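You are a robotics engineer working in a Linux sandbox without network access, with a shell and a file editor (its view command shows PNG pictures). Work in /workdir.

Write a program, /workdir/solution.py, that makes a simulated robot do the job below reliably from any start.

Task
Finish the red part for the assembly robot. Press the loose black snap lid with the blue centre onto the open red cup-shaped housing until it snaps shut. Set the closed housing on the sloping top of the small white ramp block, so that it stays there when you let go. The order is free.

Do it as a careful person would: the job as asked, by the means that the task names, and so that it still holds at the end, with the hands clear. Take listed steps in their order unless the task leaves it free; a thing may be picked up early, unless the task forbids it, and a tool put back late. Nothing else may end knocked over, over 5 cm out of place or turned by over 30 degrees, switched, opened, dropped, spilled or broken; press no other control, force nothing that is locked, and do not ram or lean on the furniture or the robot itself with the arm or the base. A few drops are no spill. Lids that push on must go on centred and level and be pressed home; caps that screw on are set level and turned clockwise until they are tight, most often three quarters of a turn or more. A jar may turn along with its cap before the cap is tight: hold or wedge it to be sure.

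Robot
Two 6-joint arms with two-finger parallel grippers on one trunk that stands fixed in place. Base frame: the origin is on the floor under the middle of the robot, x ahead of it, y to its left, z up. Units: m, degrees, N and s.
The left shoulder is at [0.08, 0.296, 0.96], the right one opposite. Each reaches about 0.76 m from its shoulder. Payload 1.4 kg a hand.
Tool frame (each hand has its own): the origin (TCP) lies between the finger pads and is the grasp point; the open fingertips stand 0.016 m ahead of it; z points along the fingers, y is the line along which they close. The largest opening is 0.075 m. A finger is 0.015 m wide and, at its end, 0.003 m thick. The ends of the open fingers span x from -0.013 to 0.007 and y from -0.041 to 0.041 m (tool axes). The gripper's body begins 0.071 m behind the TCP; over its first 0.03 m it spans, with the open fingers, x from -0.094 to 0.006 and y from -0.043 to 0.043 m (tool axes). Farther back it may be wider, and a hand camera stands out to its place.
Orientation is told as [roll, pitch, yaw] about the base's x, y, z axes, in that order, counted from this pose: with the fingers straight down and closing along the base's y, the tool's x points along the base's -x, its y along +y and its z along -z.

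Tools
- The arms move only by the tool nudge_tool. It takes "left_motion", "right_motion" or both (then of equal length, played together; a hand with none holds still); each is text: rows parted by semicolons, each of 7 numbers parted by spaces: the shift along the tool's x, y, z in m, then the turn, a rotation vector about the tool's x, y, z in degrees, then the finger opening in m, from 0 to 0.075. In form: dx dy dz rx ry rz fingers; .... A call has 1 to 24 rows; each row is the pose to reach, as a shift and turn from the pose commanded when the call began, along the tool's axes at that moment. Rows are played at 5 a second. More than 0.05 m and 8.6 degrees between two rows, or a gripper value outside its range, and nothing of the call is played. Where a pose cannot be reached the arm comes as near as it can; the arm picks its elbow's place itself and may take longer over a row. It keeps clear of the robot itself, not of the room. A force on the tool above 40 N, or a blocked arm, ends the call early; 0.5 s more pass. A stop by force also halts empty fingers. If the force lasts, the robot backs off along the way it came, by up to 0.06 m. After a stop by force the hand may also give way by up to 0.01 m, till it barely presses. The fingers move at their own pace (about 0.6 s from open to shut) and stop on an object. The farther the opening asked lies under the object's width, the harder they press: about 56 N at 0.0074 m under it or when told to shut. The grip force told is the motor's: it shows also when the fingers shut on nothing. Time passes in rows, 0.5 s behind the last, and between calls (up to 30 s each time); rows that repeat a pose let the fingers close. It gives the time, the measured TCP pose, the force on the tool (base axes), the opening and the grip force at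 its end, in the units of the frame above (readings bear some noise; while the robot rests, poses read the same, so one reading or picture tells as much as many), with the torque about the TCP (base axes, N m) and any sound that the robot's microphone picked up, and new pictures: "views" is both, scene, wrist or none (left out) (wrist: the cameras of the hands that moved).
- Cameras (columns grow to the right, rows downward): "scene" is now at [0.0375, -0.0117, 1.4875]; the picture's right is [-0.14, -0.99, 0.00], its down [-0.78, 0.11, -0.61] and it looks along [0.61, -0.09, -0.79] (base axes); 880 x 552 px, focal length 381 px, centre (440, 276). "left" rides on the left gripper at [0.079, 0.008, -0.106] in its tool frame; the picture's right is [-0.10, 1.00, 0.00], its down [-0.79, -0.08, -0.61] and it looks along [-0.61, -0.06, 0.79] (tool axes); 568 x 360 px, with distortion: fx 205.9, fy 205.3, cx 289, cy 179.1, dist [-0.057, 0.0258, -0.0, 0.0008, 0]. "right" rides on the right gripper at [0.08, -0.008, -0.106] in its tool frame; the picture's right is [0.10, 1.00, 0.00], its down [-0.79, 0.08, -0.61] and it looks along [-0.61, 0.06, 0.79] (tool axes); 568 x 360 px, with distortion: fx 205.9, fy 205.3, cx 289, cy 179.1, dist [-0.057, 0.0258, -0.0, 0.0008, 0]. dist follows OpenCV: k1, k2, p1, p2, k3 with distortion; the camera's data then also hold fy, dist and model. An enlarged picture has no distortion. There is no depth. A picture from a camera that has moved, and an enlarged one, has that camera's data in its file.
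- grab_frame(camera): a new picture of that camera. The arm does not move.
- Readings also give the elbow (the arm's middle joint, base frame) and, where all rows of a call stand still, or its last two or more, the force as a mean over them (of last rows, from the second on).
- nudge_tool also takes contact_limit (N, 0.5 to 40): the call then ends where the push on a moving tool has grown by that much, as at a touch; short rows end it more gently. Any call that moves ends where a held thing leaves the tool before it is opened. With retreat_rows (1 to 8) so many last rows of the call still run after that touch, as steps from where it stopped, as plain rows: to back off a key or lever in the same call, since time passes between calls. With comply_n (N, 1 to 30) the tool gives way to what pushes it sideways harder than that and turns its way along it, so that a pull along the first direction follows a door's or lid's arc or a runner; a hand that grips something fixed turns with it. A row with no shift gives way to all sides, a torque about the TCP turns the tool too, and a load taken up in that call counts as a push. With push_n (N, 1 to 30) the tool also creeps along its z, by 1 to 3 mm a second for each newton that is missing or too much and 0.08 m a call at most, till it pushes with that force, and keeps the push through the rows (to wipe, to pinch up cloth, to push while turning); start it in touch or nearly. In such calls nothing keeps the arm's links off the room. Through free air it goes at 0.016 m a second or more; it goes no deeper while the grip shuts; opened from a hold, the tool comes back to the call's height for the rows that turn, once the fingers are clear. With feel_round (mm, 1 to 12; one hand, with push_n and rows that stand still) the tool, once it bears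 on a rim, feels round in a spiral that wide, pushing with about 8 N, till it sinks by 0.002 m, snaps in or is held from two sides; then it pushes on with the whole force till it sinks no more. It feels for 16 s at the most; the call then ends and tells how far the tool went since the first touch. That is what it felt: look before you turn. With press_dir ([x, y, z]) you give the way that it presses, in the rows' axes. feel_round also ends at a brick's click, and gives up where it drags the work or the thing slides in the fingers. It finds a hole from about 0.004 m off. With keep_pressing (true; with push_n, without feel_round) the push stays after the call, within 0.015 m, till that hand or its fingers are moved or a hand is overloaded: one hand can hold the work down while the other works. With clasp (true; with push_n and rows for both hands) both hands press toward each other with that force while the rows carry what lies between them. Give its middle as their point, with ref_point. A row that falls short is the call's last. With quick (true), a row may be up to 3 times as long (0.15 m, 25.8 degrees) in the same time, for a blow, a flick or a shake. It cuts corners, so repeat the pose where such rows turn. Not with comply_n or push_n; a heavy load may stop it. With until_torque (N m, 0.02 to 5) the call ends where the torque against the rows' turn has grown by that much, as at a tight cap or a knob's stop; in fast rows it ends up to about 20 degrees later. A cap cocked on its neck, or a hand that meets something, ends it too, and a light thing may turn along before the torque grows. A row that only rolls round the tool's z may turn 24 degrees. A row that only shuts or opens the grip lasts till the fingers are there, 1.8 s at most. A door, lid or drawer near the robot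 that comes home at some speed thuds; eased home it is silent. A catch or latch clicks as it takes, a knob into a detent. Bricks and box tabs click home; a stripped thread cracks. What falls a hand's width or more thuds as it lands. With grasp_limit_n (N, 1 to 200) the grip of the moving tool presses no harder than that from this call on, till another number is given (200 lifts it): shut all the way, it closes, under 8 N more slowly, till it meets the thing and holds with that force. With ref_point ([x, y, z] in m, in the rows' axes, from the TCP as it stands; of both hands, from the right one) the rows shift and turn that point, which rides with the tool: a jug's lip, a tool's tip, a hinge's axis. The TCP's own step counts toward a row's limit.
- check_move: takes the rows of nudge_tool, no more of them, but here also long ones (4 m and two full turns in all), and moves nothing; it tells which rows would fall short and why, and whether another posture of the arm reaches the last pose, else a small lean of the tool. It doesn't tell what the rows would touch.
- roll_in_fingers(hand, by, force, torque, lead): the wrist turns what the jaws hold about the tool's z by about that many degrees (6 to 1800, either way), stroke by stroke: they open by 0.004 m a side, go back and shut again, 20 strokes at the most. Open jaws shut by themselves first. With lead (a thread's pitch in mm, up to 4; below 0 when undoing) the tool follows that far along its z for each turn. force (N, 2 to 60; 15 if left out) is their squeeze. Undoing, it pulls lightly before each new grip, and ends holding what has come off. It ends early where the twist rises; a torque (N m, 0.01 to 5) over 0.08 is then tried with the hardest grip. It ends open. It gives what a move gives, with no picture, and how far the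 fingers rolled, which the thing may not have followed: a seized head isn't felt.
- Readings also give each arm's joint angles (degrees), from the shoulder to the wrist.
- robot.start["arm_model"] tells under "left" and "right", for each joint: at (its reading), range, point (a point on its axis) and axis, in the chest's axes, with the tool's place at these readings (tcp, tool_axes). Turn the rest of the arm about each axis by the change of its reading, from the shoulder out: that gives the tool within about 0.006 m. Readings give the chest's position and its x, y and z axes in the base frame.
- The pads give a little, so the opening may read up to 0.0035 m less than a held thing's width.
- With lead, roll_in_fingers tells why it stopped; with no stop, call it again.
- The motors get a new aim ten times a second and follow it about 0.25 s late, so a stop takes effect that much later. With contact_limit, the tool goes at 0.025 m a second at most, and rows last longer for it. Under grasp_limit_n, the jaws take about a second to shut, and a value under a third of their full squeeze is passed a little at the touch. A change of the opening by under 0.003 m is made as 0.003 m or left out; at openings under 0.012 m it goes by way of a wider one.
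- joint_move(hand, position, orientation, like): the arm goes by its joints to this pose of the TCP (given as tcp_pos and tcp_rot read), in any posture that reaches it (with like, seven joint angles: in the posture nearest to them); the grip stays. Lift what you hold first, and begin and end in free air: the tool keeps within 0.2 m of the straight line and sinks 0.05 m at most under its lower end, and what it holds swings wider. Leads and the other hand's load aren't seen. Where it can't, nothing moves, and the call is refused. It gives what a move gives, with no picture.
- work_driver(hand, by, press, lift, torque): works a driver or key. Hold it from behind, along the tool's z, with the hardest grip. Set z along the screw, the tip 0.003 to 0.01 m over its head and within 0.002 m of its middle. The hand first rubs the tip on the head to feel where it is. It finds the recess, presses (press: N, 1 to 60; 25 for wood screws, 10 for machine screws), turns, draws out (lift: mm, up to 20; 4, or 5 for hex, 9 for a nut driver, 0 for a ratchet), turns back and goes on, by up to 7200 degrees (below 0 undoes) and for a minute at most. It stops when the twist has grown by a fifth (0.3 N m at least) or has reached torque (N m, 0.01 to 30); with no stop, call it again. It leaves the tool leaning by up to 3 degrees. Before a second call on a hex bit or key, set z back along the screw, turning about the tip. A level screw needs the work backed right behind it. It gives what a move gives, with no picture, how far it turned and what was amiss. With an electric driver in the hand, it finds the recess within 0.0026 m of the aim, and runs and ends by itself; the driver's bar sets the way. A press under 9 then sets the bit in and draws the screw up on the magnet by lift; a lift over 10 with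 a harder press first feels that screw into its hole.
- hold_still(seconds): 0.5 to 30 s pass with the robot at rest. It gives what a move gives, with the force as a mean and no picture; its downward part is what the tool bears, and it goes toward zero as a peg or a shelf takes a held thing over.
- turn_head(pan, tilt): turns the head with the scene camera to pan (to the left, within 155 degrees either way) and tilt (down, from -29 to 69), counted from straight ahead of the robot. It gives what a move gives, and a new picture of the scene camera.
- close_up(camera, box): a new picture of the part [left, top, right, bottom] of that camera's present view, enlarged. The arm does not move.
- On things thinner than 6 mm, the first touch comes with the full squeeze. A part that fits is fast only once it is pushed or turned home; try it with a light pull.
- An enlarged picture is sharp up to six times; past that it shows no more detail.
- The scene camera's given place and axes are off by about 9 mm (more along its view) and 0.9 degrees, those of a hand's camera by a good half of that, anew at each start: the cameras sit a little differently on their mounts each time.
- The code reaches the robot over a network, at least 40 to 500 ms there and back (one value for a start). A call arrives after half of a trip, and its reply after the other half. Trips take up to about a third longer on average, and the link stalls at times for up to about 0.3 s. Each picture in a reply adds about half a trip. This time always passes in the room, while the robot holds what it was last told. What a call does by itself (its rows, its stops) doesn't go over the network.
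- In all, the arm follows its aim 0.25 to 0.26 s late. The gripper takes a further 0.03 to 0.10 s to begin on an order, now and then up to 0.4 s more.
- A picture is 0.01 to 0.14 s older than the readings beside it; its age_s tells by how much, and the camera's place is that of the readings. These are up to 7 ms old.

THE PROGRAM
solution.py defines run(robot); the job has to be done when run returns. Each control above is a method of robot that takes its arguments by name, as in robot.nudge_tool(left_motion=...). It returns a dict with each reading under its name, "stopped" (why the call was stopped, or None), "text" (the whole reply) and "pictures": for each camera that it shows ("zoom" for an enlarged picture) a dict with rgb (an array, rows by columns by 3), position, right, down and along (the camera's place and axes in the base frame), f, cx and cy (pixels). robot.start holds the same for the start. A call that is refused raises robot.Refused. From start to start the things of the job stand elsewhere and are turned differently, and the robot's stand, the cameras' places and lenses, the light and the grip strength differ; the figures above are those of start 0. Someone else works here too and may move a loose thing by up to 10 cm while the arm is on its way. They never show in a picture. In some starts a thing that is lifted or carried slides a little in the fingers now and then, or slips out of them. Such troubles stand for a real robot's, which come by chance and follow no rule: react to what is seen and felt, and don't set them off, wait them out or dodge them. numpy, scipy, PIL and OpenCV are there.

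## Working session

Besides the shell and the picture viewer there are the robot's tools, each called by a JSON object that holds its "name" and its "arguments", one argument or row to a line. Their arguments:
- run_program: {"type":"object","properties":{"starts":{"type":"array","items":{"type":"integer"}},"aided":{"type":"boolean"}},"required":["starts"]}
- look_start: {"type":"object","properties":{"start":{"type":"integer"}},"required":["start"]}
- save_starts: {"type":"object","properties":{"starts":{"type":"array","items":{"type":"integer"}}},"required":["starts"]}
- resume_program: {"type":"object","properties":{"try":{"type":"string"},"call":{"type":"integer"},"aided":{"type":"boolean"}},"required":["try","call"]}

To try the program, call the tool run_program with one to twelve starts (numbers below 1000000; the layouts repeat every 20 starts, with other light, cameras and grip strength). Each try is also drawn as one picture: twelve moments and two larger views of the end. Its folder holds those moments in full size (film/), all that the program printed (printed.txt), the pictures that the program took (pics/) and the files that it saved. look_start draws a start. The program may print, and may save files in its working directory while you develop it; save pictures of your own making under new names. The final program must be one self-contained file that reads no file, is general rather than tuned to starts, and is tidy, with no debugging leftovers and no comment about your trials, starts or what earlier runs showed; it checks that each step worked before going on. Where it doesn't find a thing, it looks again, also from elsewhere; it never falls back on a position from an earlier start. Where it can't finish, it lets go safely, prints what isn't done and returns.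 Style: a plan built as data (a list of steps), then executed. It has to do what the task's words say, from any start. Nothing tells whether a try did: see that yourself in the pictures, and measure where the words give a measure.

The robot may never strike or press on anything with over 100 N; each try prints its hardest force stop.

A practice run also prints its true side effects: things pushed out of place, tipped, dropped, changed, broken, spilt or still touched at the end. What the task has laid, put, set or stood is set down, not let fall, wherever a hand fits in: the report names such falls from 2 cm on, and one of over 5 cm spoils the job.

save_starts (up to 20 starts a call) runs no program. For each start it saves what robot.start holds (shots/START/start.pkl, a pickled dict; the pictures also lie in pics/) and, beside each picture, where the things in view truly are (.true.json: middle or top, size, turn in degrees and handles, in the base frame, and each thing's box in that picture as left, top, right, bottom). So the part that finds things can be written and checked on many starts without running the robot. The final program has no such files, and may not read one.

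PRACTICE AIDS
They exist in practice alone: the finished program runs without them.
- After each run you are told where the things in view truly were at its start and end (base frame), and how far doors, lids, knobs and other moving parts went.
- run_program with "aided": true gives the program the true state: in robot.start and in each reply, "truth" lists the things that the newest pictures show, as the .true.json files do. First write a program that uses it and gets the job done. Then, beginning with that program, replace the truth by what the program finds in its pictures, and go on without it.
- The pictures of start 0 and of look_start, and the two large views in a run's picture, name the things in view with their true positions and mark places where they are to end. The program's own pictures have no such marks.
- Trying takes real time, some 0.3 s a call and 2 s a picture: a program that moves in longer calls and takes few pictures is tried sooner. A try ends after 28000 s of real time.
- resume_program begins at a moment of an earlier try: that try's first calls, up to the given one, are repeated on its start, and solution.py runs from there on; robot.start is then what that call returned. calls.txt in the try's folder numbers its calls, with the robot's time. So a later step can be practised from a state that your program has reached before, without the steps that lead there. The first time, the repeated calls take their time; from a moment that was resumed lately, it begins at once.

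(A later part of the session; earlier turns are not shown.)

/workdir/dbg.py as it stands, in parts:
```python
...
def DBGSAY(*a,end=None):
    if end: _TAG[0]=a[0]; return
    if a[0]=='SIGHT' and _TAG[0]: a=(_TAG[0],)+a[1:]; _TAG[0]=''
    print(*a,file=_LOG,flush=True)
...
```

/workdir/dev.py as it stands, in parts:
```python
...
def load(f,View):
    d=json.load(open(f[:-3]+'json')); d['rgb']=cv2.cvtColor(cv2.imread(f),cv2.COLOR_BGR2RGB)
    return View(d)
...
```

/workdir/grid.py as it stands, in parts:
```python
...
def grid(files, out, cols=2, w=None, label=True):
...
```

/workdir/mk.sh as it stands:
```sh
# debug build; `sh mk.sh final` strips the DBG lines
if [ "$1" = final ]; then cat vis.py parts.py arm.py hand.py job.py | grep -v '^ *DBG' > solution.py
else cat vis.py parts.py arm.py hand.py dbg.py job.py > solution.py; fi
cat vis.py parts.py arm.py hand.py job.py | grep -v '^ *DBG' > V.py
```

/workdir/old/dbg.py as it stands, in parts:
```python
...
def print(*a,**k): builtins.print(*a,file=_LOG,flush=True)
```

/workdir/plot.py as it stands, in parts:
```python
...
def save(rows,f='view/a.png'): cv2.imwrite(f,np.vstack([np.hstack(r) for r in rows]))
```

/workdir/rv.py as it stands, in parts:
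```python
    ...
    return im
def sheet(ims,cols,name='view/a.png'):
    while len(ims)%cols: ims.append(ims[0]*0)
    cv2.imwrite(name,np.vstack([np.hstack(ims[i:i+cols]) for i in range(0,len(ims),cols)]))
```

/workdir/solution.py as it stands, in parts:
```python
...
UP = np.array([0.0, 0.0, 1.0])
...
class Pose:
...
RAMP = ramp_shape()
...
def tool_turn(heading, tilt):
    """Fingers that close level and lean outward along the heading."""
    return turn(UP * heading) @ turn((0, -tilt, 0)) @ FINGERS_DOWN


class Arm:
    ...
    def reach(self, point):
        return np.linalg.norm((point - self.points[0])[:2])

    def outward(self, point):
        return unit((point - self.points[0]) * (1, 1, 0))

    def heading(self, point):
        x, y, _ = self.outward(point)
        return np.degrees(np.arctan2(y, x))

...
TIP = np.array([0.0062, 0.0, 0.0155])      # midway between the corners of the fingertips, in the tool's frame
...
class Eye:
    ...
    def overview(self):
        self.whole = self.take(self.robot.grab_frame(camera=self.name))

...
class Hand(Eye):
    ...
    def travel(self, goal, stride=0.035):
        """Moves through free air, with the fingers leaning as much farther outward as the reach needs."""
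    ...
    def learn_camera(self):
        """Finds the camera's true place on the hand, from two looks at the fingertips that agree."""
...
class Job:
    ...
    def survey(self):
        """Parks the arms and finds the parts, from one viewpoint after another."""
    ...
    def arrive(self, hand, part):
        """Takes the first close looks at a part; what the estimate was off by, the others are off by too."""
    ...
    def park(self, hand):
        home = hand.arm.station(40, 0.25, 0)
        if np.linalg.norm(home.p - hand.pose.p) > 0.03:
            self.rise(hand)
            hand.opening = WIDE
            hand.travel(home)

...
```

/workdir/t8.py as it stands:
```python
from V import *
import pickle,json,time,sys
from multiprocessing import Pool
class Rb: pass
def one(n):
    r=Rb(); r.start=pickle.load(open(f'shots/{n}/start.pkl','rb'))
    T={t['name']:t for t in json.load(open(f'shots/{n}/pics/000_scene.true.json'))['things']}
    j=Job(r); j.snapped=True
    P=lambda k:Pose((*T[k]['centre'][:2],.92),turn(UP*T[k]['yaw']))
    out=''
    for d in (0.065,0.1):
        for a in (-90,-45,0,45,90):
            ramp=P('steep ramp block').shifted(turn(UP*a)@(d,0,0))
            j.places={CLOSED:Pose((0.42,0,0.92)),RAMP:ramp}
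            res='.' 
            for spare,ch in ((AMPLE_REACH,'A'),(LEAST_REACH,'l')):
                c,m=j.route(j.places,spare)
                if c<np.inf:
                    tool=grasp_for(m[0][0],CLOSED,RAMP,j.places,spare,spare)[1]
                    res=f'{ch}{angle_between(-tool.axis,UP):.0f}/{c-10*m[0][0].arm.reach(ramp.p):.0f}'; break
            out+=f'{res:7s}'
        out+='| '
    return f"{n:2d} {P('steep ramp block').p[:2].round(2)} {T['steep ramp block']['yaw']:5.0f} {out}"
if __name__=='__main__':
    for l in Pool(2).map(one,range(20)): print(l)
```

```bash
cd /workdir && export OMP_NUM_THREADS=1 && python3 - <<'E'
import json,glob,numpy as np
for s in range(20):
    T={t['name']:t for t in json.load(open(f'shots/{s}/pics/000_scene.true.json'))['things']}
    g=lambda n: np.array(T[n]['centre'][:2]) if n in T else np.array([np.nan]*2)
    h,r,l=g('flanged housing'),g('steep ramp block'),g('snap lid')
    print(s,h,r,l,'ramp reach %.3f'%np.linalg.norm(r-(.06,.3)),'yaw',T['steep ramp block']['yaw'],'h-r %.3f h-l %.3f'%(np.linalg.norm(h-r),np.linalg.norm(h-l)))
E
python3 t8.py
```

```text
0 [ 0.514 -0.045] [0.576 0.085] [ 0.55  -0.111] ramp reach 0.559 yaw 52.0 h-r 0.144 h-l 0.075
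1 [0.479 0.077] [0.48  0.168] [ 0.5   -0.087] ramp reach 0.440 yaw -149.0 h-r 0.091 h-l 0.165
2 [0.555 0.004] [0.478 0.235] [ 0.5   -0.064] ramp reach 0.423 yaw -104.0 h-r 0.243 h-l 0.087
3 [ 0.463 -0.079] [0.491 0.164] [ 0.5   -0.153] ramp reach 0.452 yaw 13.0 h-r 0.245 h-l 0.083
4 [ 0.476 -0.007] [0.489 0.139] [ 0.5   -0.174] ramp reach 0.458 yaw -36.0 h-r 0.147 h-l 0.169
5 [0.423 0.08 ] [0.49  0.076] [ 0.5   -0.068] ramp reach 0.485 yaw -93.0 h-r 0.067 h-l 0.167
6 [0.487 0.049] [0.47  0.128] [ 0.55  -0.082] ramp reach 0.445 yaw -97.0 h-r 0.081 h-l 0.145
7 [ 0.483 -0.061] [0.518 0.089] [ 0.5  -0.16] ramp reach 0.504 yaw 138.0 h-r 0.154 h-l 0.100
8 [ 0.531 -0.01 ] [0.452 0.053] [ 0.5   -0.183] ramp reach 0.463 yaw -6.0 h-r 0.101 h-l 0.176
9 [ 0.497 -0.052] [0.485 0.156] [ 0.5   -0.125] ramp reach 0.449 yaw 56.0 h-r 0.208 h-l 0.073
10 [ 0.49 -0.06] [0.497 0.088] [ 0.5   -0.171] ramp reach 0.486 yaw -134.0 h-r 0.148 h-l 0.111
11 [0.476 0.08 ] [0.515 0.195] [ 0.5   -0.129] ramp reach 0.467 yaw 92.0 h-r 0.121 h-l 0.210
12 [0.539 0.066] [0.429 0.203] [nan nan] ramp reach 0.382 yaw -93.0 h-r 0.176 h-l nan
13 [0.48  0.004] [0.513 0.176] [ 0.5   -0.173] ramp reach 0.470 yaw 158.0 h-r 0.175 h-l 0.178
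14 [0.534 0.161] [0.438 0.165] [0.5   0.013] ramp reach 0.401 yaw 2.0 h-r 0.096 h-l 0.152
15 [0.508 0.031] [0.559 0.201] [ 0.5   -0.081] ramp reach 0.509 yaw -14.0 h-r 0.177 h-l 0.112
16 [0.498 0.092] [0.492 0.36 ] [0.5   0.025] ramp reach 0.436 yaw -34.0 h-r 0.268 h-l 0.067
17 [ 0.502 -0.059] [0.52  0.049] [ 0.5   -0.135] ramp reach 0.524 yaw 23.0 h-r 0.109 h-l 0.076
18 [0.56  0.097] [0.432 0.126] [ 0.5   -0.065] ramp reach 0.411 yaw -175.0 h-r 0.131 h-l 0.173
19 [ 0.456 -0.086] [0.495 0.101] [ 0.5   -0.187] ramp reach 0.478 yaw -64.0 h-r 0.191 h-l 0.110
 0 [0.58 0.08]    52 A40/4  A40/5  A46/6  A40/5  A31/4  | A31/5  A46/6  A46/6  A37/5  A31/4  | 
 1 [0.48 0.17]  -149 A28/3  A28/3  A28/3  A28/3  A28/3  | A28/3  A28/3  A28/3  A28/3  A28/3  | 
 2 [0.48 0.24]  -104 A28/3  A28/3  A28/3  A28/3  A28/3  | A28/3  A28/3  A28/3  A28/3  A28/3  | 
 3 [0.49 0.16]    13 A28/3  A28/4  A34/4  A34/4  A28/3  | A31/4  A34/5  A40/5  A37/4  A31/3  | 
 4 [0.49 0.14]   -36 A34/4  A40/4  A40/4  A37/4  A34/3  | A34/4  A43/5  A46/5  A40/4  A31/3  | 
 5 [0.49 0.08]   -93 A28/3  A28/3  A31/4  A28/3  A28/3  | A28/3  A28/3  A40/4  A28/3  A28/3  | 
 6 [0.47 0.13]   -97 A28/3  A28/3  A28/3  A28/3  A28/3  | A28/3  A28/3  A31/3  A28/3  A28/3  | 
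 7 [0.52 0.09]   138 A28/2  A28/2  A28/2  A28/2  A28/2  | A28/2  A28/2  A28/2  A28/2  A28/2  | 
 8 [0.45 0.05]    -6 A34/9  A40/4  A43/5  A37/4  A28/3  | A46/5  A40/4  A46/5  A28/4  A28/3  | 
 9 [0.48 0.16]    56 A28/3  A28/3  A28/3  A28/3  A28/3  | A28/3  A31/3  A31/4  A31/3  A28/3  | 
10 [0.5  0.09]  -134 A28/2  A28/3  A28/3  A28/3  A28/3  | A28/3  A28/2  A31/3  A28/3  A28/3  | 
11 [0.52 0.2 ]    92 A28/3  A28/3  A28/3  A28/3  A28/3  | A28/3  A28/3  A31/3  A28/3  A28/3  | 
12 [0.43 0.2 ]   -93 A28/3  A28/3  A28/3  A28/3  A28/3  | A28/3  A28/3  A28/3  A28/3  A28/3  | 
13 [0.51 0.18]   158 A28/2  A28/2  A28/2  A28/2  A28/2  | A28/2  A28/2  A28/2  A28/2  A28/2  | 
14 [0.44 0.16]     2 A28/3  A28/3  A34/4  A31/3  A28/2  | A28/4  A34/4  A28/4  A34/3  A28/2  | 
15 [0.56 0.2 ]   -14 A34/5  A46/6  A46/6  A46/5  A37/4  | A37/5  A46/7  A46/7  A43/6  A28/4  | 
16 [0.49 0.36]   -34 A28/3  A28/3  A31/3  A28/3  A28/3  | A31/3  A34/4  A34/4  A34/4  A28/3  | 
17 [0.52 0.05]    23 A31/4  A46/5  A46/5  A40/5  A31/4  | A34/5  A46/6  A46/6  A40/5  A31/4  | 
18 [0.43 0.13]  -175 A28/5  A28/3  A28/2  A28/2  A28/2  | A28/8  A28/3  A28/2  A28/2  A28/2  | 
19 [0.5 0.1]   -64 A28/3  A37/4  A31/4  A31/3  A28/3  | A28/3  A28/4  A40/5  A34/4  A28/3  | 
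```

```bash
cd /workdir && cat > exp5.py <<'E'

# ---- test build only: first shove the ramp outward, to practise far seats
_run = run
def run(robot):
    job = Job(robot)
    job.survey()
    hand, ramp = job.hands[0], job.places[RAMP]
    out = hand.arm.outward(ramp.p)
    far = min(hand.arm.reach(ramp.p) + 0.10, 0.60) - hand.arm.reach(ramp.p)
    R = tool_turn(hand.arm.heading(ramp.p), 48)
    at = lambda d, z: Pose(ramp.p + out * d + UP * z - R @ TIP, R)
    try:
        hand.learn_camera()
        hand.opening = 0.03
        hand.travel(at(-0.055, 0.08))
        job.arrive(hand, RAMP); ramp = job.places[RAMP]
        hand.travel(at(-0.055, 0.008), stride=0.012)
        hand.travel(at(-0.033 + far, 0.008), stride=0.01)
        hand.travel(at(-0.06 + far, 0.02), stride=0.012)
    except Trouble as t:
        DBGSAY("SHOVE", t)
    job.park(hand)
    DBGSAY("SHOVED", far)
    robot.start.update({k: v for k, v in hand.reply.items() if k.startswith(("left_", "right_"))})
    hand.overview(); job.hands[1].overview()
    for h in job.hands:
        robot.start["pictures"][h.name] = robot.grab_frame(camera=h.name)["pictures"][h.name]
    _run(robot)
E
sh mk.sh && cat exp5.py >> solution.py && python3 -m py_compile solution.py
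```

```text
(no output)
```

{"name": "run_program", "arguments": {
  "starts": [200,215,217,203,204,219,207,209]
}}

```text
start 200: the program ran to its end; ended at 166 s after 148 calls; force stops 0; side effects: ramp steep was pushed out of place; picture: runs/029_start200/film.png
truly, at the start (base frame, m): flanged housing middle [0.514, -0.045, 0.932], turned 53.0 degrees; steep ramp block middle [0.576, 0.085, 0.938], turned 52.0 degrees; snap lid middle [0.55, -0.111, 0.925], turned 0.0 degrees; card box middle [0.695, 0.288, 0.95], turned 21.0 degrees; workpiece middle [0.715, -0.281, 0.936], turned 120.0 degrees; blue kit tray middle [0.715, -0.306, 0.926], turned 0.0 degrees
truly, at the end (base frame, m): flanged housing middle [0.632, 0.077, 0.951], turned 75.0 degrees; steep ramp block middle [0.629, 0.068, 0.938], turned 71.0 degrees; bench scale tare button middle [0.644, -0.561, 0.939], slid to -0.0 (shut 0.0, open 0.002); workpiece middle [0.549, 0.76, 0.933], turned 50.0 degrees; workpiece middle [0.523, 0.796, 0.933], turned 0.0 degrees
truly, parts that move: bench scale tare button slides from 0 (shut) to 2 (open) mm: -0 at the start, -0 to -0 on the way, -0 at the end
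Done: the lid is snapped shut and the closed housing stands on the ramp.

start 215: the program ran to its end; ended at 387 s after 229 calls; force stops 0; side effects: ramp steep was pushed out of place; picture: runs/029_start215/film.png
truly, at the start (base frame, m): flanged housing middle [0.508, 0.031, 0.932], turned -104.0 degrees; steep ramp block middle [0.559, 0.201, 0.938], turned -14.0 degrees; bench scale tare button middle [0.594, -0.531, 0.939], slid to -0.0 (shut 0.0, open 0.002); card box middle [0.645, 0.438, 0.95], turned 21.0 degrees; snap lid middle [0.5, -0.081, 0.925], turned 0.0 degrees
truly, at the end (base frame, m): flanged housing middle [0.389, -0.006, 0.932], turned -115.0 degrees; steep ramp block middle [0.671, 0.181, 0.938], turned -12.0 degrees; bench scale tare button middle [0.594, -0.531, 0.939], slid to -0.0 (shut 0.0, open 0.002); card box middle [0.645, 0.438, 0.95], turned 21.0 degrees; gauge probe middle [0.655, -0.625, 1.092], slid to -0.0 (shut 0.0, open 0.05)
truly, parts that move: bench scale tare button slides from 0 (shut) to 2 (open) mm: -0 at the start, -0 to -0 on the way, -0 at the end; feed belt key slides from 0 (shut) to 3 (open) mm: -0 at the start, -0 to -0 on the way, -0 at the end; gauge probe slides from 0 (shut) to 50 (open) mm: -0 at the start, -0 to -0 on the way, -0 at the end; place key slides from 0 (shut) to 3 (open) mm: -0 at the start, -0 to -0 on the way, -0 at the end
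A step failed: the closed housing is hard to reach.
A step failed: the closed housing is hard to reach.
A step failed: the closed housing is hard to reach.
A step failed: the closed housing is hard to reach.
A step failed: the closed housing is hard to reach.
A step failed: the closed housing is hard to reach.
A step failed: the closed housing is hard to reach.
A step failed: the closed housing is hard to reach.
A step failed: the closed housing is hard to reach.
A step failed: the closed housing is hard to reach.
Not done: the closed housing is not seen to stand on the ramp.

start 217: the program ran to its end; ended at 132 s after 116 calls; force stops 0; side effects: ramp steep was pushed out of place; picture: runs/029_start217/film.png
truly, at the start (base frame, m): flanged housing middle [0.502, -0.059, 0.932], turned 82.0 degrees; steep ramp block middle [0.52, 0.049, 0.938], turned 23.0 degrees; card box middle [0.645, 0.238, 0.95], turned 21.0 degrees; bench scale tare button middle [0.594, -0.585, 0.939], slid to -0.0 (shut 0.0, open 0.002); fixture board middle [0.669, 0.474, 0.923], turned 0.0 degrees; snap lid middle [0.5, -0.135, 0.925], turned 0.0 degrees
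truly, at the end (base frame, m): flanged housing middle [0.597, 0.02, 0.951], turned 106.0 degrees; steep ramp block middle [0.586, 0.02, 0.938], turned 30.0 degrees; workpiece middle [0.499, 0.71, 0.933], turned 50.0 degrees; workpiece middle [0.473, 0.746, 0.933], turned 0.0 degrees; bench scale tare button middle [0.594, -0.585, 0.939], slid to -0.0 (shut 0.0, open 0.002); small plastic case middle [0.407, 0.568, 0.662], turned 0.0 degrees; fixture board middle [0.669, 0.474, 0.923], turned 0.0 degrees; blue kit tray middle [0.665, -0.33, 0.926], turned 0.0 degrees; bench scale middle [0.68, -0.53, 0.929], turned -90.0 degrees; workpiece middle [0.665, -0.305, 0.936], turned 120.0 degrees
truly, parts that move: bench scale tare button slides from 0 (shut) to 2 (open) mm: -0 at the start, -0 to -0 on the way, -0 at the end
Done: the lid is snapped shut and the closed housing stands on the ramp.

start 203: the program ran to its end; ended at 137 s after 127 calls; force stops 0; side effects: ramp steep was pushed out of place; picture: runs/029_start203/film.png
truly, at the start (base frame, m): flanged housing middle [0.463, -0.079, 0.932], turned 124.0 degrees; steep ramp block middle [0.491, 0.164, 0.938], turned 13.0 degrees; card box middle [0.645, 0.338, 0.95], turned 21.0 degrees; bench scale tare button middle [0.594, -0.603, 0.939], slid to -0.0 (shut 0.0, open 0.002); snap lid middle [0.5, -0.153, 0.925], turned 0.0 degrees
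truly, at the end (base frame, m): flanged housing middle [0.603, 0.132, 0.951], turned 154.0 degrees; steep ramp block middle [0.593, 0.13, 0.938], turned 21.0 degrees; bench scale tare button middle [0.594, -0.603, 0.939], slid to -0.0 (shut 0.0, open 0.002); card box middle [0.645, 0.338, 0.95], turned 21.0 degrees; workpiece middle [0.499, 0.81, 0.933], turned 50.0 degrees; fixture board middle [0.669, 0.574, 0.923], turned 0.0 degrees
truly, parts that move: bench scale tare button slides from 0 (shut) to 2 (open) mm: -0 at the start, -0 to -0 on the way, -0 at the end; feed belt key slides from 0 (shut) to 3 (open) mm: -0 at the start, -0 to -0 on the way, -0 at the end; place key slides from 0 (shut) to 3 (open) mm: -0 at the start, -0 to -0 on the way, -0 at the end
Done: the lid is snapped shut and the closed housing stands on the ramp.

start 204: the program ran to its end; ended at 294 s after 211 calls; force stops 0; side effects: none; picture: runs/029_start204/film.png
truly, at the start (base frame, m): flanged housing middle [0.476, -0.007, 0.932], turned -179.0 degrees; steep ramp block middle [0.489, 0.139, 0.938], turned -36.0 degrees; card box middle [0.645, 0.338, 0.95], turned 21.0 degrees; bench scale tare button middle [0.594, -0.624, 0.939], slid to -0.0 (shut 0.0, open 0.002); snap lid middle [0.5, -0.174, 0.925], turned 0.0 degrees
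truly, at the end (base frame, m): flanged housing middle [0.545, 0.094, 0.951], turned -153.0 degrees; steep ramp block middle [0.538, 0.101, 0.938], turned -35.0 degrees; bench scale tare button middle [0.594, -0.624, 0.939], slid to -0.0 (shut 0.0, open 0.002); card box middle [0.645, 0.338, 0.95], turned 21.0 degrees; workpiece middle [0.499, 0.81, 0.933], turned 50.0 degrees; blue kit tray middle [0.665, -0.369, 0.926], turned 0.0 degrees; workpiece middle [0.665, -0.344, 0.936], turned 120.0 degrees; fixture board middle [0.669, 0.574, 0.923], turned 0.0 degrees
truly, parts that move: bench scale tare button slides from 0 (shut) to 2 (open) mm: -0 at the start, -0 to -0 on the way, -0 at the end; feed belt key slides from 0 (shut) to 3 (open) mm: -0 at the start, -0 to -0 on the way, -0 at the end; place key slides from 0 (shut) to 3 (open) mm: -0 at the start, -0 to -0 on the way, -0 at the end
Done: the lid is snapped shut and the closed housing stands on the ramp.

start 219: the program ran to its end; ended at 329 s after 243 calls; force stops 0; side effects: ramp steep was pushed out of place; picture: runs/029_start219/film.png
truly, at the start (base frame, m): flanged housing middle [0.456, -0.086, 0.932], turned -138.0 degrees; steep ramp block middle [0.495, 0.101, 0.938], turned -64.0 degrees; card box middle [0.645, 0.338, 0.95], turned 21.0 degrees; snap lid middle [0.5, -0.187, 0.925], turned 0.0 degrees; bench scale tare button middle [0.594, -0.637, 0.939], slid to -0.0 (shut 0.0, open 0.002)
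truly, at the end (base frame, m): flanged housing middle [0.59, 0.043, 0.951], turned -126.0 degrees; steep ramp block middle [0.592, 0.054, 0.938], turned -68.0 degrees; bench scale tare button middle [0.594, -0.637, 0.939], slid to -0.0 (shut 0.0, open 0.002); card box middle [0.645, 0.338, 0.95], turned 21.0 degrees; workpiece middle [0.499, 0.81, 0.933], turned 50.0 degrees; blue kit tray middle [0.665, -0.382, 0.926], turned 0.0 degrees; workpiece middle [0.665, -0.357, 0.936], turned 120.0 degrees; fixture board middle [0.669, 0.574, 0.923], turned 0.0 degrees
truly, parts that move: bench scale tare button slides from 0 (shut) to 2 (open) mm: -0 at the start, -0 to -0 on the way, -0 at the end; feed belt key slides from 0 (shut) to 3 (open) mm: -0 at the start, -0 to -0 on the way, -0 at the end; place key slides from 0 (shut) to 3 (open) mm: -0 at the start, -0 to -0 on the way, -0 at the end
Done: the lid is snapped shut and the closed housing stands on the ramp.

start 207: the program ran to its end; ended at 347 s after 324 calls; force stops 0; side effects: ramp steep was pushed out of place; picture: runs/029_start207/film.png
truly, at the start (base frame, m): flanged housing middle [0.483, -0.061, 0.932], turned 68.0 degrees; steep ramp block middle [0.518, 0.089, 0.938], turned 138.0 degrees; card box middle [0.645, 0.238, 0.95], turned 21.0 degrees; bench scale tare button middle [0.594, -0.61, 0.939], slid to -0.0 (shut 0.0, open 0.002); snap lid middle [0.5, -0.16, 0.925], turned 0.0 degrees; fixture board middle [0.669, 0.474, 0.923], turned 0.0 degrees
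truly, at the end (base frame, m): flanged housing middle [0.615, 0.058, 0.951], turned 81.0 degrees; steep ramp block middle [0.621, 0.049, 0.938], turned 153.0 degrees; workpiece middle [0.499, 0.71, 0.933], turned 50.0 degrees; workpiece middle [0.473, 0.746, 0.933], turned 0.0 degrees; bench scale tare button middle [0.594, -0.61, 0.939], slid to -0.0 (shut 0.0, open 0.002); small plastic case middle [0.407, 0.568, 0.662], turned 0.0 degrees; fixture board middle [0.669, 0.474, 0.923], turned 0.0 degrees; blue kit tray middle [0.665, -0.355, 0.926], turned 0.0 degrees; workpiece middle [0.665, -0.33, 0.936], turned 120.0 degrees
truly, parts that move: bench scale tare button slides from 0 (shut) to 2 (open) mm: -0 at the start, -0 to -0 on the way, -0 at the end
Done: the lid is snapped shut and the closed housing stands on the ramp.

start 209: the program ran to its end; ended at 191 s after 123 calls; force stops 0; side effects: none; picture: runs/029_start209/film.png
truly, at the start (base frame, m): flanged housing middle [0.497, -0.052, 0.932], turned 106.0 degrees; steep ramp block middle [0.485, 0.156, 0.938], turned 56.0 degrees; card box middle [0.645, 0.338, 0.95], turned 21.0 degrees; bench scale tare button middle [0.594, -0.575, 0.939], slid to -0.0 (shut 0.0, open 0.002); snap lid middle [0.5, -0.125, 0.925], turned 0.0 degrees
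truly, at the end (base frame, m): flanged housing middle [0.458, 0.102, 0.951], turned 123.0 degrees; steep ramp block middle [0.453, 0.094, 0.938], turned 57.0 degrees; bench scale tare button middle [0.594, -0.575, 0.939], slid to -0.0 (shut 0.0, open 0.002); snap lid middle [0.461, 0.106, 0.964], turned 21.0 degrees; card box middle [0.645, 0.338, 0.95], turned 21.0 degrees; workpiece middle [0.499, 0.81, 0.933], turned 50.0 degrees; fixture board middle [0.669, 0.574, 0.923], turned 0.0 degrees; bench scale middle [0.68, -0.52, 0.929], turned -90.0 degrees
truly, parts that move: bench scale tare button slides from 0 (shut) to 2 (open) mm: -0 at the start, -0 to -0 on the way, -0 at the end; feed belt key slides from 0 (shut) to 3 (open) mm: -0 at the start, -0 to -0 on the way, -0 at the end; place key slides from 0 (shut) to 3 (open) mm: -0 at the start, -0 to -0 on the way, -0 at the end
Done: the lid is snapped shut and the closed housing stands on the ramp.
```

```bash
cd /workdir && sh mk.sh && for s in 215 200 217 203 204 219 207; do echo "== $s"; grep -E "^(PLAN|AIM ramp|ONRAMP|TROUBLE|PUSH|SHOVE|REVIEW ramp)" runs/029_start$s/log.txt | uniq -c | cut -c1-130 | head -34 | awk '{printf "%s | ", $0} END {print ""}' | sed 's/  */ /g'; done; grep -n "SIGHT ramp" runs/029_start217/log.txt | tail -3
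```

```text
== 215
 1 SHOVED 0.10000000000000003 | 1 PLAN [('l', 'housing', 'free spot'), ('r', 'lid', 'housing'), ('l', 'closed housing', 'ramp')] | 1 REVIEW ramp [-17. 1. 9.] | 1 PUSH 26.0 False | 1 PUSH 26.0 True | 1 REVIEW ramp [-13. 8. 4.] | 1 TROUBLE the closed housing is hard to reach | 1 PLAN [('l', 'closed housing', 'ramp')] | 1 TROUBLE the closed housing is hard to reach | 1 PLAN [('l', 'closed housing', 'ramp')] | 1 TROUBLE the closed housing is hard to reach | 1 PLAN [('l', 'closed housing', 'ramp')] | 1 TROUBLE the closed housing is hard to reach | 1 PLAN [('l', 'closed housing', 'ramp')] | 1 TROUBLE the closed housing is hard to reach | 1 PLAN [('l', 'closed housing', 'ramp')] | 1 TROUBLE the closed housing is hard to reach | 1 PLAN [('l', 'closed housing', 'ramp')] | 1 TROUBLE the closed housing is hard to reach | 1 PLAN [('l', 'closed housing', 'ramp')] | 1 TROUBLE the closed housing is hard to reach | 1 PLAN [('l', 'closed housing', 'ramp')] | 1 TROUBLE the closed housing is hard to reach | 1 PLAN [('l', 'closed housing', 'ramp')] | 1 TROUBLE the closed housing is hard to reach | 
== 200
 1 SHOVED 0.04939049300465814 | 1 PLAN [('r', 'lid', 'housing'), ('l', 'closed housing', 'ramp')] | 1 PUSH 24.0 False | 1 PUSH 16.0 True | 1 REVIEW ramp [-10. 3. 5.] | 3 AIM ramp lean 0.0 | 1 ONRAMP [-1. 5.7 -0.9] | 1 REVIEW ramp [-16. 0. 4.] | 
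== 217
 1 SHOVED 0.06511257337119347 | 1 PLAN [('r', 'lid', 'housing'), ('l', 'closed housing', 'ramp')] | 1 PUSH 18.0 True | 1 REVIEW ramp [13. -9. -7.] | 1 AIM ramp lean 15.2 | 2 AIM ramp lean 15.1 | 1 ONRAMP [ 0.4 2.8 -1.4] | 1 REVIEW ramp [1. 5. 9.] | 
== 203
 1 SHOVED 0.09999999999999998 | 1 PLAN [('r', 'lid', 'housing'), ('l', 'closed housing', 'ramp')] | 1 PUSH 16.0 True | 1 REVIEW ramp [-13. 13. 7.] | 3 AIM ramp lean 7.8 | 1 ONRAMP [-0. 2.2 0.1] | 1 REVIEW ramp [-13. 10. -0.] | 
== 204
 1 SHOVE the ramp is not where it was | 1 SHOVED 0.09999999999999998 | 1 PLAN [('r', 'lid', 'housing'), ('l', 'closed housing', 'ramp')] | 4 PUSH 22.0 False | 4 PUSH 20.0 False | 1 PUSH 22.0 False | 1 PUSH 8.0 True | 1 REVIEW ramp [ 5. 12. 4.] | 1 AIM ramp lean 8.0 | 1 AIM ramp lean 12.0 | 1 AIM ramp lean 8.0 | 1 ONRAMP [ 2. 0.9 -0.4] | 1 REVIEW ramp [6. 7. 2.] | 
== 219
 1 SHOVED 0.09999999999999998 | 1 PLAN [('r', 'lid', 'housing'), ('r', 'closed housing', 'ramp')] | 9 PUSH 26.0 False | 1 PUSH 16.0 True | 1 REVIEW ramp [-12. 4. 6.] | 3 AIM ramp lean 14.9 | 1 ONRAMP [-0. -1.6 -0.1] | 1 REVIEW ramp [-21. 7. 4.] | 
== 207
 1 SHOVED 0.09811188420600603 | 1 PLAN [('r', 'lid', 'housing'), ('l', 'closed housing', 'ramp')] | 2 PUSH 24.0 False | 1 PUSH 22.0 False | 7 PUSH 24.0 False | 1 PUSH 26.0 False | 2 PUSH 24.0 False | 1 PUSH 22.0 False | 1 PUSH 16.0 True | 1 REVIEW ramp [-5. -7. -4.] | 4 AIM ramp lean 0.0 | 1 ONRAMP [ 1.5 -2.2 0.1] | 1 REVIEW ramp [-15. -1. 4.] | 
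151:SIGHT ramp rtz [ 0.52  0.18 17.11] ang 4.5 tip in part [-0.4  0.7 13.1] g 41.4 skew [ 0.  -5.   0.7]
157:SIGHT ramp rtz [-0.85  0.27  6.85] ang 0.7 tip in part [-0.5  0.7 13.1] g 41.3 skew [ 0.6 -5.4  0.3]
161:SIGHT ramp rtz [-0.1   0.23 -0.47] ang 0.6 tip in part [-0.4  0.7 13.1] g 41.3 skew [ 0.3 -5.1  0.4]
```

```bash
cd /workdir && cat > t9.py <<'E'
import glob,re,numpy as np,sys
rows=[]
for f in sorted(glob.glob('runs/0*/log.txt')):
    run=int(f.split('/')[1][:3])
    if run<int(sys.argv[1]) or run in (26,27): continue
    s=int(f.split('start')[1].split('/')[0]); last=None; hand=None; k=0
    for l in open(f):
        if l.startswith('STEP press'): hand=l.split()[2]
        if l.startswith('SIGHT housing'):
            v=[float(x) for x in re.findall(r'-?\d+\.?\d*(?:e-?\d+)?',l)]
            last=v
        m=re.match(r'PUSH (\S+) (\w+)',l)
        if m and last: k+=1; rows.append((run,s,k,hand=='left',*last[:4],last[7],float(m[1]),m[2]=='True'))
A=np.array(rows,float); np.save('push.npy',A)
print(len(A),A[:,-1].mean())
import matplotlib; matplotlib.use('Agg'); import matplotlib.pyplot as P
fig,ax=P.subplots(1,3,figsize=(15,5))
ok=A[:,-1]>0
for a,(i,j) in zip(ax,((4,5),(4,6),(7,6))):
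    a.plot(A[~ok,i],A[~ok,j],'rx'); a.plot(A[ok,i],A[ok,j],'go',mfc='none'); a.grid()
    a.set_xlabel('....rtzag'[i]); a.set_ylabel('....rtzag'[j])
fig.tight_layout(); fig.savefig('view/a.png',dpi=80)
E
python3 t9.py 21; grep -E "^(SIGHT housing|PUSH)" runs/029_start207/log.txt | grep -B1 PUSH | grep -v '^--' | paste - - | cut -c15-150
```

```text
78 0.24358974358974358
rtz [-0.62  0.97  3.54] ang 0.7 tip in part [0.7 0.2 5.6] g 27.5 skew [ 2.8  1.7 -1.6]	PUSH 24.0 False
rtz [-0.19  0.49  3.25] ang 0.6 tip in part [0.6 0.2 5.7] g 26.7 skew [ 2.9  1.6 -1.6]	PUSH 24.0 False
rtz [-0.44  0.24  3.23] ang 1.0 tip in part [0.6 0.2 5.6] g 26.6 skew [ 2.7  1.6 -1.5]	PUSH 22.0 False
rtz [-0.3   0.22  3.01] ang 0.9 tip in part [0.7 0.2 5.6] g 26.7 skew [ 2.8  1.7 -1.6]	PUSH 24.0 False
rtz [ 0.39 -0.95  3.61] ang 0.8 tip in part [0.7 0.3 5.5] g 26.9 skew [ 2.8  1.8 -1.6]	PUSH 24.0 False
rtz [0.28 1.09 3.56] ang 0.7 tip in part [0.6 0.2 5.6] g 25.6 skew [ 2.7  1.8 -1.6]	PUSH 24.0 False
rtz [0.17 0.35 3.27] ang 0.5 tip in part [0.5 0.2 5.6] g 24.3 skew [ 2.6  1.9 -1.5]	PUSH 24.0 False
rtz [-0.04  0.26  3.34] ang 1.3 tip in part [0.6 0.2 5.5] g 24.1 skew [ 2.5  1.6 -1.4]	PUSH 24.0 False
rtz [0.14 0.26 3.01] ang 1.4 tip in part [0.5 0.1 5.5] g 24.0 skew [ 2.7  1.8 -1.6]	PUSH 24.0 False
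rtz [-0.64 -0.07  3.37] ang 0.3 tip in part [0.5 0.1 5.5] g 23.9 skew [ 2.5  1.7 -1.5]	PUSH 24.0 False
rtz [-0.44  0.03  2.54] ang 3.4 tip in part [0.6 0.2 5.3] g 27.4 skew [ 2.6  1.5 -1.5]	PUSH 26.0 False
rtz [-0.47 -0.12  2.6 ] ang 4.6 tip in part [0.8 0.2 5.2] g 28.4 skew [ 2.6  1.6 -1.5]	PUSH 24.0 False
rtz [-0.53 -0.09  2.75] ang 5.0 tip in part [0.8 0.2 5.2] g 28.7 skew [ 2.6  1.8 -1.5]	PUSH 24.0 False
rtz [-0.26  0.53  3.3 ] ang 0.5 tip in part [0.8 0.2 5.2] g 28.8 skew [ 3.1  1.9 -1.8]	PUSH 22.0 False
rtz [-0.05 -0.01  1.53] ang 0.6 tip in part [0.8 0.2 5.2] g 28.4 skew [ 2.9  1.5 -1.7]	PUSH 16.0 TrueTraceback (most recent call last):
  File "/workdir/t9.py", line 16, in <module>
    import matplotlib; matplotlib.use('Agg'); import matplotlib.pyplot as P
    ^^^^^^^^^^^^^^^^^
ModuleNotFoundError: No module named 'matplotlib'
```

View /workdir/view/a.png

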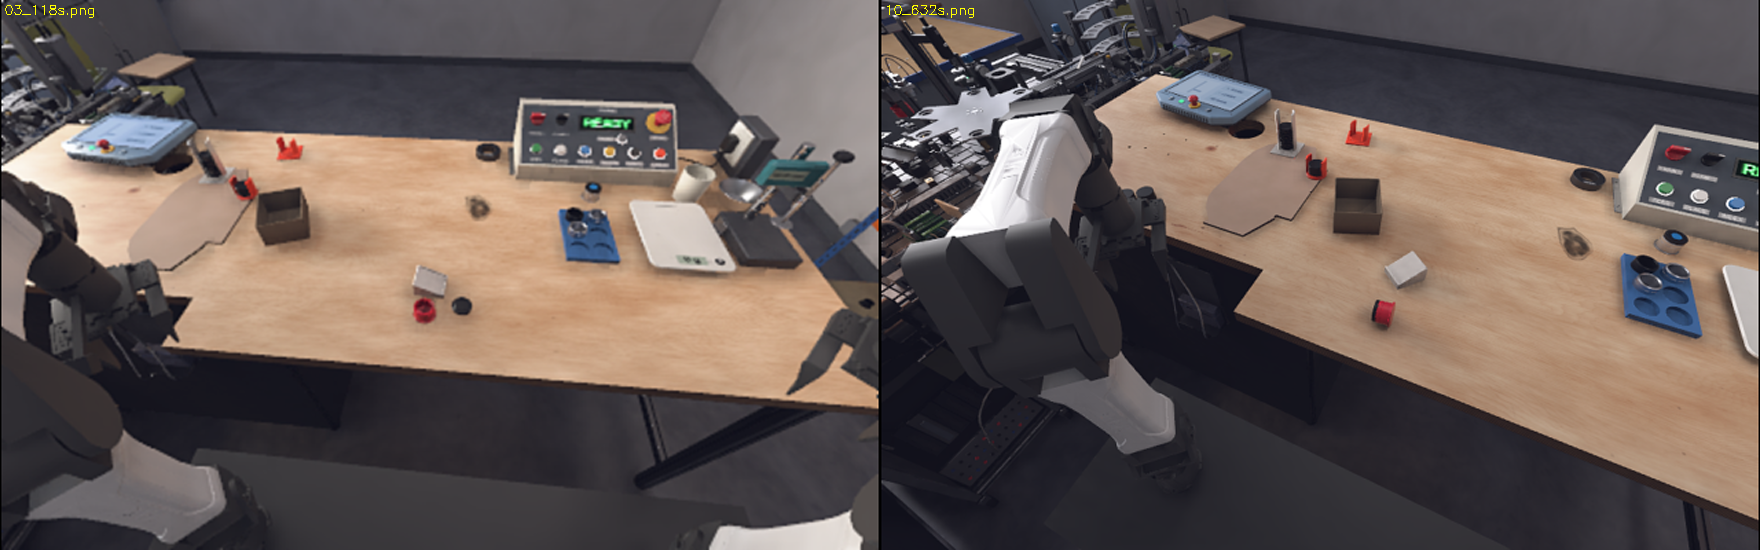

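```bash
cd /workdir && sed -i '/^import matplotlib/,$d' t9.py && cat >> t9.py <<'E'
np.set_printoptions(suppress=True,linewidth=200)
ok=A[:,-1]>0
print('success: run start k left r t z ang g F')
for r in A[ok]: print(' ',*r[:4].astype(int),r[4:10])
d=np.hypot(A[:,4],A[:,5])
for lo,hi in ((0,.2),(.2,.4),(.4,.6),(.6,.9),(.9,1.5)):
    m=(d>=lo)&(d<hi); print(lo,hi,m.sum(),A[m,-1].mean().round(2))
E
python3 t9.py 17; ls runs | awk -F_ '{print $1}' | uniq -c | tail -14 | tr '\n' ' '; ls runs/025_start100 | head -3; sed -n '/STEP press/,/STEP review/p' runs/029_start219/log.txt | cut -c1-170 | sed -n 14,60p
```

```text
160 0.2625
success: run start k left r t z ang g F
  17 10 3 0 [-0.09  0.11  3.15  1.1  26.1  14.  ]
  17 13 1 0 [ 0.95  0.04  1.    0.1  27.3  14.  ]
  17 18 1 0 [ 0.66 -0.2   2.88  0.7  28.1  24.  ]
  17 7 2 0 [ 0.65  0.08  1.24  0.2  27.   14.  ]
  18 0 1 0 [ 0.51  0.18  2.94  0.4  27.3  20.  ]
  18 14 2 1 [ 0.11  0.01  1.72  0.6  26.2  16.  ]
  18 16 2 1 [ 0.51  0.03  1.35  0.7  25.6  18.  ]
  18 2 1 0 [ 0.86  0.09  2.35  0.8  27.9  16.  ]
  18 3 1 0 [-0.16 -0.2   3.25  0.6  27.7  22.  ]
  18 5 2 0 [ 0.68 -0.01  2.67  0.5  27.8  20.  ]
  18 9 7 0 [ 0.2  -0.01  2.26  0.6  26.1  16.  ]
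  19 100 5 0 [ 0.41 -0.07  1.39  0.8  28.8  16.  ]
  19 101 7 0 [ 0.16  0.08  2.73  1.4  29.6  14.  ]
  19 102 10 0 [ 0.42  0.07  1.36  1.3  29.2  16.  ]
  19 106 12 0 [-0.08 -0.08  2.91  0.2  24.5  22.  ]
  19 108 1 0 [-0.14 -0.72  2.9   0.6  26.8  18.  ]
  19 109 6 0 [-0.21 -0.07  1.29  0.2  25.8  16.  ]
  19 111 7 0 [ 0.29 -0.13  2.18  2.7  29.4  18.  ]
  19 112 2 0 [ 0.32  0.02  2.34  1.1  27.5  16.  ]
  19 115 4 0 [ 0.52  0.01  1.09  1.2  27.   16.  ]
  19 116 1 1 [-0.07  0.05  1.57  0.6  27.1  14.  ]
  19 117 1 0 [-0.55 -0.16  3.18  0.7  28.   18.  ]
  19 119 3 0 [-0.32 -0.01  2.68  2.1  26.5  18.  ]
  25 115 1 0 [ 0.18  0.07  2.47  0.8  27.4  20.  ]
  25 140 3 0 [-0.26  0.01  1.58  2.3  25.3  14.  ]
  25 141 2 0 [ 0.11 -0.06  1.56  1.5  29.1  18.  ]
  25 142 2 0 [-0.05 -0.08  2.57  1.5  27.7  18.  ]
  25 146 2 0 [-0.19 -0.02  3.17  0.5  27.1  26.  ]
  25 148 1 0 [ 0.17 -0.03  1.36  0.8  27.9  16.  ]
  25 151 6 0 [-0.54 -0.3   2.8   0.7  25.8  16.  ]
  25 152 7 0 [ 0.02 -0.16  2.59  1.7  31.3  26.  ]
  25 157 6 0 [-0.16 -0.04  2.1   0.3  28.3  18.  ]
  25 158 4 0 [ 0.13 -0.16  2.39  2.   29.7  26.  ]
  25 159 1 0 [-0.34 -0.14  3.27  0.5  27.5  18.  ]
  29 200 2 0 [ 1.19  0.09  3.59  0.1  26.7  16.  ]
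  29 203 1 0 [-0.05  0.06  2.85  1.   27.8  16.  ]
  29 204 10 0 [ 0.1   0.05  2.95  1.1  27.4   8.  ]
  29 207 15 0 [-0.05 -0.01  1.53  0.6  28.4  16.  ]
  29 209 1 0 [-0.33 -0.03  2.99  0.6  27.7  16.  ]
  29 215 2 0 [ 0.13  0.01  1.98  3.   31.1  26.  ]
  29 217 1 0 [-0.72  0.6   3.16  0.6  27.5  18.  ]
  29 219 10 0 [ 0.08  0.02  1.74  0.7  24.1  16.  ]
0 0.2 31 0.55
0.2 0.4 46 0.22
0.4 0.6 34 0.18
0.6 0.9 20 0.3
0.9 1.5 29 0.1
      4 016       4 017       8 018      12 019       8 020       1 021       1 022       1 023       1 024      12 025       4 026       8 027      12 028       8 029    pic 27 lid top [ 0.4611 -0.089   0.9538] lean [-0.8  1.3] share 0.99
   pic 28 housing [ 0.4602 -0.0911  0.914 ] lean [-0.  0.] share 0.97
SIGHT housing rtz [ 1.78  1.48 17.68] ang 1.5 tip in part [-0.1 -0.1  3.8] g 26.9 skew [ 2.4 -3.6 -1.3]
AIM housing lean 0.0
   r t54.7 at [458.5 -91.4 967.3] q [26.7 27.7 73.5 55.4 87.4 -0.3] lag [-0.43 -0.69  0.42 -0.28 -0.36 -0.12] F [5.6, 3.4, 2.2] w 0.0384 53.9 
      miss r,t,z [0.  0.6 0.7]
   pic 29 lid top [ 0.46   -0.0907  0.9469] lean [-0.1 -0.2] share 0.93
   pic 30 housing [ 0.4608 -0.0915  0.9142] lean [-0.   0.1] share 0.98
SIGHT housing rtz [-0.36  1.11 10.57] ang 0.3 tip in part [-0.1 -0.1  3.8] g 26.9 skew [ 2.5 -3.7 -1.3]
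   r t56.8 at [458.8 -91.  959.4] q [26.7 28.6 73.8 55.  87.5 -0.2] lag [ 0.    1.15 -0.3   0.4  -0.1  -0.1 ] F [-6.9, -3.2, -1.2] w 0.0384 52.8 
   pic 31 lid top [ 0.46   -0.0905  0.939 ] lean [-0.6  0.4] share 0.9
   pic 32 housing [ 0.4606 -0.0912  0.9135] lean [-0.1  0.2] share 0.95
SIGHT housing rtz [-0.26  0.87  3.34] ang 0.5 tip in part [-0.  -0.1  3.8] g 26.9 skew [ 2.4 -3.9 -1.3]
   r t58.5 at [458.9 -91.  958.6] q [26.8 29.  73.3 55.5 87.5 -0.3] lag [-0.1   3.22  1.95  0.51  0.2  -0.07] F [-0.5, -0.4, 10.3] w 0.0384 53.4 
   r t60.0 at [459.1 -90.2 957.8] q [26.9 29.  73.4 55.2 87.6 -0.3] lag [-0.2   5.08  3.15  1.25  0.32 -0.13] F [-1.6, -0.2, 14.7] w 0.0384 53.1 
   r t61.1 at [459.3 -90.5 957.4] q [26.8 29.  73.6 55.  87.6 -0.4] lag [-0.1   5.69  3.39  1.6   0.38 -0.04] F [-5.7, -2.4, 15.4] w 0.0384 53.0 
   r t62.1 at [459.3 -90.7 957.1] q [26.8 28.7 74.1 54.6 87.7 -0.3] lag [-0.1   6.61  3.32  2.15  0.35 -0.16] F [-1.0, -1.1, 19.2] w 0.0384 52.6 
   r t63.2 at [459.6 -91.2 956.9] q [26.7 28.8 74.1 54.6 87.6 -0.4] lag [ 0.    7.13  3.76  2.3   0.51 -0.08] F [-5.0, -2.1, 21.3] w 0.0384 52.9 
   r t64.3 at [459.2 -90.1 955.6] q [26.9 29.  74.  54.7 87.7 -0.4] lag [-0.2   7.55  4.3   2.35  0.49 -0.1 ] F [-4.7, -2.6, 21.2] w 0.0384 52.6 
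   r t65.4 at [458.5 -91.  951.6] q [26.9 29.2 74.5 54.3 87.7 -0.4] lag [-0.2   7.97  4.23  2.89  0.55 -0.11] F [-4.6, -1.8, 23.0] w 0.0384 52.6 
   r t66.4 at [458.1 -91.2 950.2] q [26.9 29.4 74.5 54.4 87.7 -0.4] lag [-0.2   8.39  4.66  2.94  0.61 -0.13] F [-4.8, -3.1, 24.8] w 0.0384 53.3 
   r t69.3 at [458.5 -91.3 959. ] q [26.7 28.6 73.8 55.2 87.4 -0.3] lag [ 0.    1.14 -0.26  0.27  0.07 -0.03] F [-3.9, -1.1, -0.4] w 0.0384 53.0 
PUSH 26.0 False
   pic 33 lid top [ 0.4599 -0.0906  0.9386] lean [ 0.  -0.1] share 0.91
   pic 34 housing [ 0.4617 -0.0894  0.9136] lean [0.  0.1] share 0.98
SIGHT housing rtz [-2.2  -0.16  2.93] ang 0.2 tip in part [-0.1 -0.2  3.7] g 26.3 skew [ 2.5 -3.9 -1.3]
   r t71.5 at [457.7 -90.9 967.4] q [26.8 27.4 73.9 55.1 87.4 -0.3] lag [-0.1  -0.53 -0.1   0.1   0.    0.  ] F [5.9, 3.4, 1.8] w 0.0384 53.1 
   pic 35 lid top [ 0.4593 -0.0901  0.9471] lean [ 0.5 -1.1] share 0.88
   pic 36 housing [ 0.4615 -0.0888  0.9141] lean [ 0.1 -0.3] share 0.98
SIGHT housing rtz [-2.41 -0.19 10.95] ang 0.9 tip in part [-0.  -0.1  3.7] g 26.4 skew [ 2.4 -3.7 -1.3]
AIM housing lean 0.0
   r t72.9 at [460.3 -89.  967.7] q [26.9 28.9 71.5 56.6 87.5 -0.3] lag [-0.1   0.98 -0.65  0.66 -0.1   0.  ] F [-2.6, -1.1, -0.9] w 0.0384 52.5 
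      miss r,t,z [0.4 0.3 1.2]
   pic 37 lid top [ 0.4618 -0.0882  0.9473] lean [ 0.2 -0.4] share 0.93
   pic 38 housing [ 0.4608 -0.0885  0.914 ] lean [ 0.1 -0. ] share 0.98
SIGHT housing rtz [ 1.09 -0.22 11.16] ang 0.4 tip in part [-0.2 -0.2  3.8] g 26.3 skew [ 2.5 -3.6 -1.3]
   r t74.7 at [460.7 -88.6 959.5] q [26.9 30.1 71.4 56.7 87.6 -0.3] lag [ 0.    1.01  0.1  -0.1  -0.1   0.  ] F [-1.8, -2.1, 2.9] w 0.0384 52.9 
   pic 39 lid top [ 0.4618 -0.0881  0.9391] lean [-0.5  0.5] share 0.89
   pic 40 housing [ 0.4609 -0.0885  0.9137] lean [-0.2  0.2] share 0.98
SIGHT housing rtz [ 0.8  -0.16  3.34] ang 0.4 tip in part [-0.1 -0.1  3.7] g 26.2 skew [ 2.4 -3.9 -1.2]
   r t76.4 at [461.3 -89.5 958.4] q [26.9 30.3 71.3 56.7 87.7 -0.3] lag [ 0.    3.3   1.93  0.47  0.08 -0.07] F [-8.6, -5.1, 7.5] w 0.0384 52.7 
   r t77.9 at [461.1 -88.7 957.6] q [27.  30.  72.  56.1 87.8 -0.3] lag [-0.1   5.46  2.52  1.49  0.22 -0.14] F [-3.0, -2.0, 15.9] w 0.0384 52.7 
   r t79.0 at [461.3 -88.9 957.3] q [27.  30.2 71.7 56.3 87.9 -0.3] lag [-0.1   5.88  3.25  1.43  0.19 -0.15] F [-4.9, -2.8, 16.2] w 0.0384 52.9 
   r t80.0 at [461.4 -89.5 956.8] q [27.  30.1 72.  56.1 88.  -0.3] lag [-0.1   6.61  3.39  1.77  0.16 -0.17] F [-8.0, -3.7, 18.7] w 0.0384 53.2 
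   r t81.1 at [461.5 -89.4 956.5] q [27.  30.3 71.7 56.3 88.  -0.3] lag [-0.1   7.03  4.12  1.72  0.23 -0.19] F [-3.6, -1.3, 22.4] w 0.0384 52.6 
   r t82.2 at [461.5 -89.5 955.1] q [27.  30.3 72.  56.  88.1 -0.4] lag [-0.1   7.65  4.25  2.16  0.2  -0.11] F [-5.3, -3.2, 22.4] w 0.0384 52.6 
   r t83.3 at [460.5 -90.1 950.9] q [27.1 30.7 72.3 56.  88.2 -0.4] lag [-0.2   7.87  4.38  2.3   0.16 -0.13] F [-4.5, -2.1, 24.1] w 0.0384 52.8 ls: cannot access 'runs/025_start100': No such file or directory
```

```bash
cd /workdir && python3 - <<'E'
import numpy as np,glob,re
A=np.load('push.npy'); ok=A[:,-1]>0; r,t,z,a=A[:,4:8].T
for name,v,edges in (('|t|',abs(t),(0,.1,.2,.3,.4,.6,.9,1.5)),('r (|t|<.3)',np.where(abs(t)<.3,r,9),(-1.5,-.9,-.6,-.3,0,.3,.6,.9,1.5)),('ang (|t|<.3)',np.where(abs(t)<.3,a,99),(0,1,2,3,4,9)),('z (|t|<.3)',np.where(abs(t)<.3,z,99),(0,1.8,2.5,3,3.3,4))):
    print(name,[f'{lo}..{hi}: {ok[(v>=lo)&(v<hi)].sum()}/{((v>=lo)&(v<hi)).sum()}' for lo,hi in zip(edges,edges[1:])])
ang=[]
for f in sorted(glob.glob('runs/02[5-9]*/log.txt')):
    L=[l for l in open(f) if l.startswith('SIGHT ramp')]
    if L: ang.append([float(x) for x in re.findall(r'-?\d+\.?\d*',L[-1])][3])
print('ramp landing angles',np.round(sorted(ang),1))
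E
```

```text
|t| ['0..0.1: 30/43', '0.1..0.2: 7/28', '0.2..0.3: 2/32', '0.3..0.4: 1/21', '0.4..0.6: 0/8', '0.6..0.9: 2/14', '0.9..1.5: 0/14']
r (|t|<.3) ['-1.5..-0.9: 0/0', '-0.9..-0.6: 0/1', '-0.6..-0.3: 4/10', '-0.3..0: 11/36', '0..0.3: 12/28', '0.3..0.6: 6/16', '0.6..0.9: 4/7', '0.9..1.5: 2/5']
ang (|t|<.3) ['0..1: 24/58', '1..2: 10/29', '2..3: 4/7', '3..4: 1/2', '4..9: 0/7']
z (|t|<.3) ['0..1.8: 14/14', '1.8..2.5: 8/14', '2.5..3: 11/44', '3..3.3: 5/17', '3.3..4: 1/14']
ramp landing angles [0.4 0.4 0.6 0.6 0.7 0.8 0.9 1.  1.  1.1 1.2 1.3 1.3 1.4 1.4 1.4 1.4 1.4
 1.5 1.5 1.5 1.6 1.7]
```

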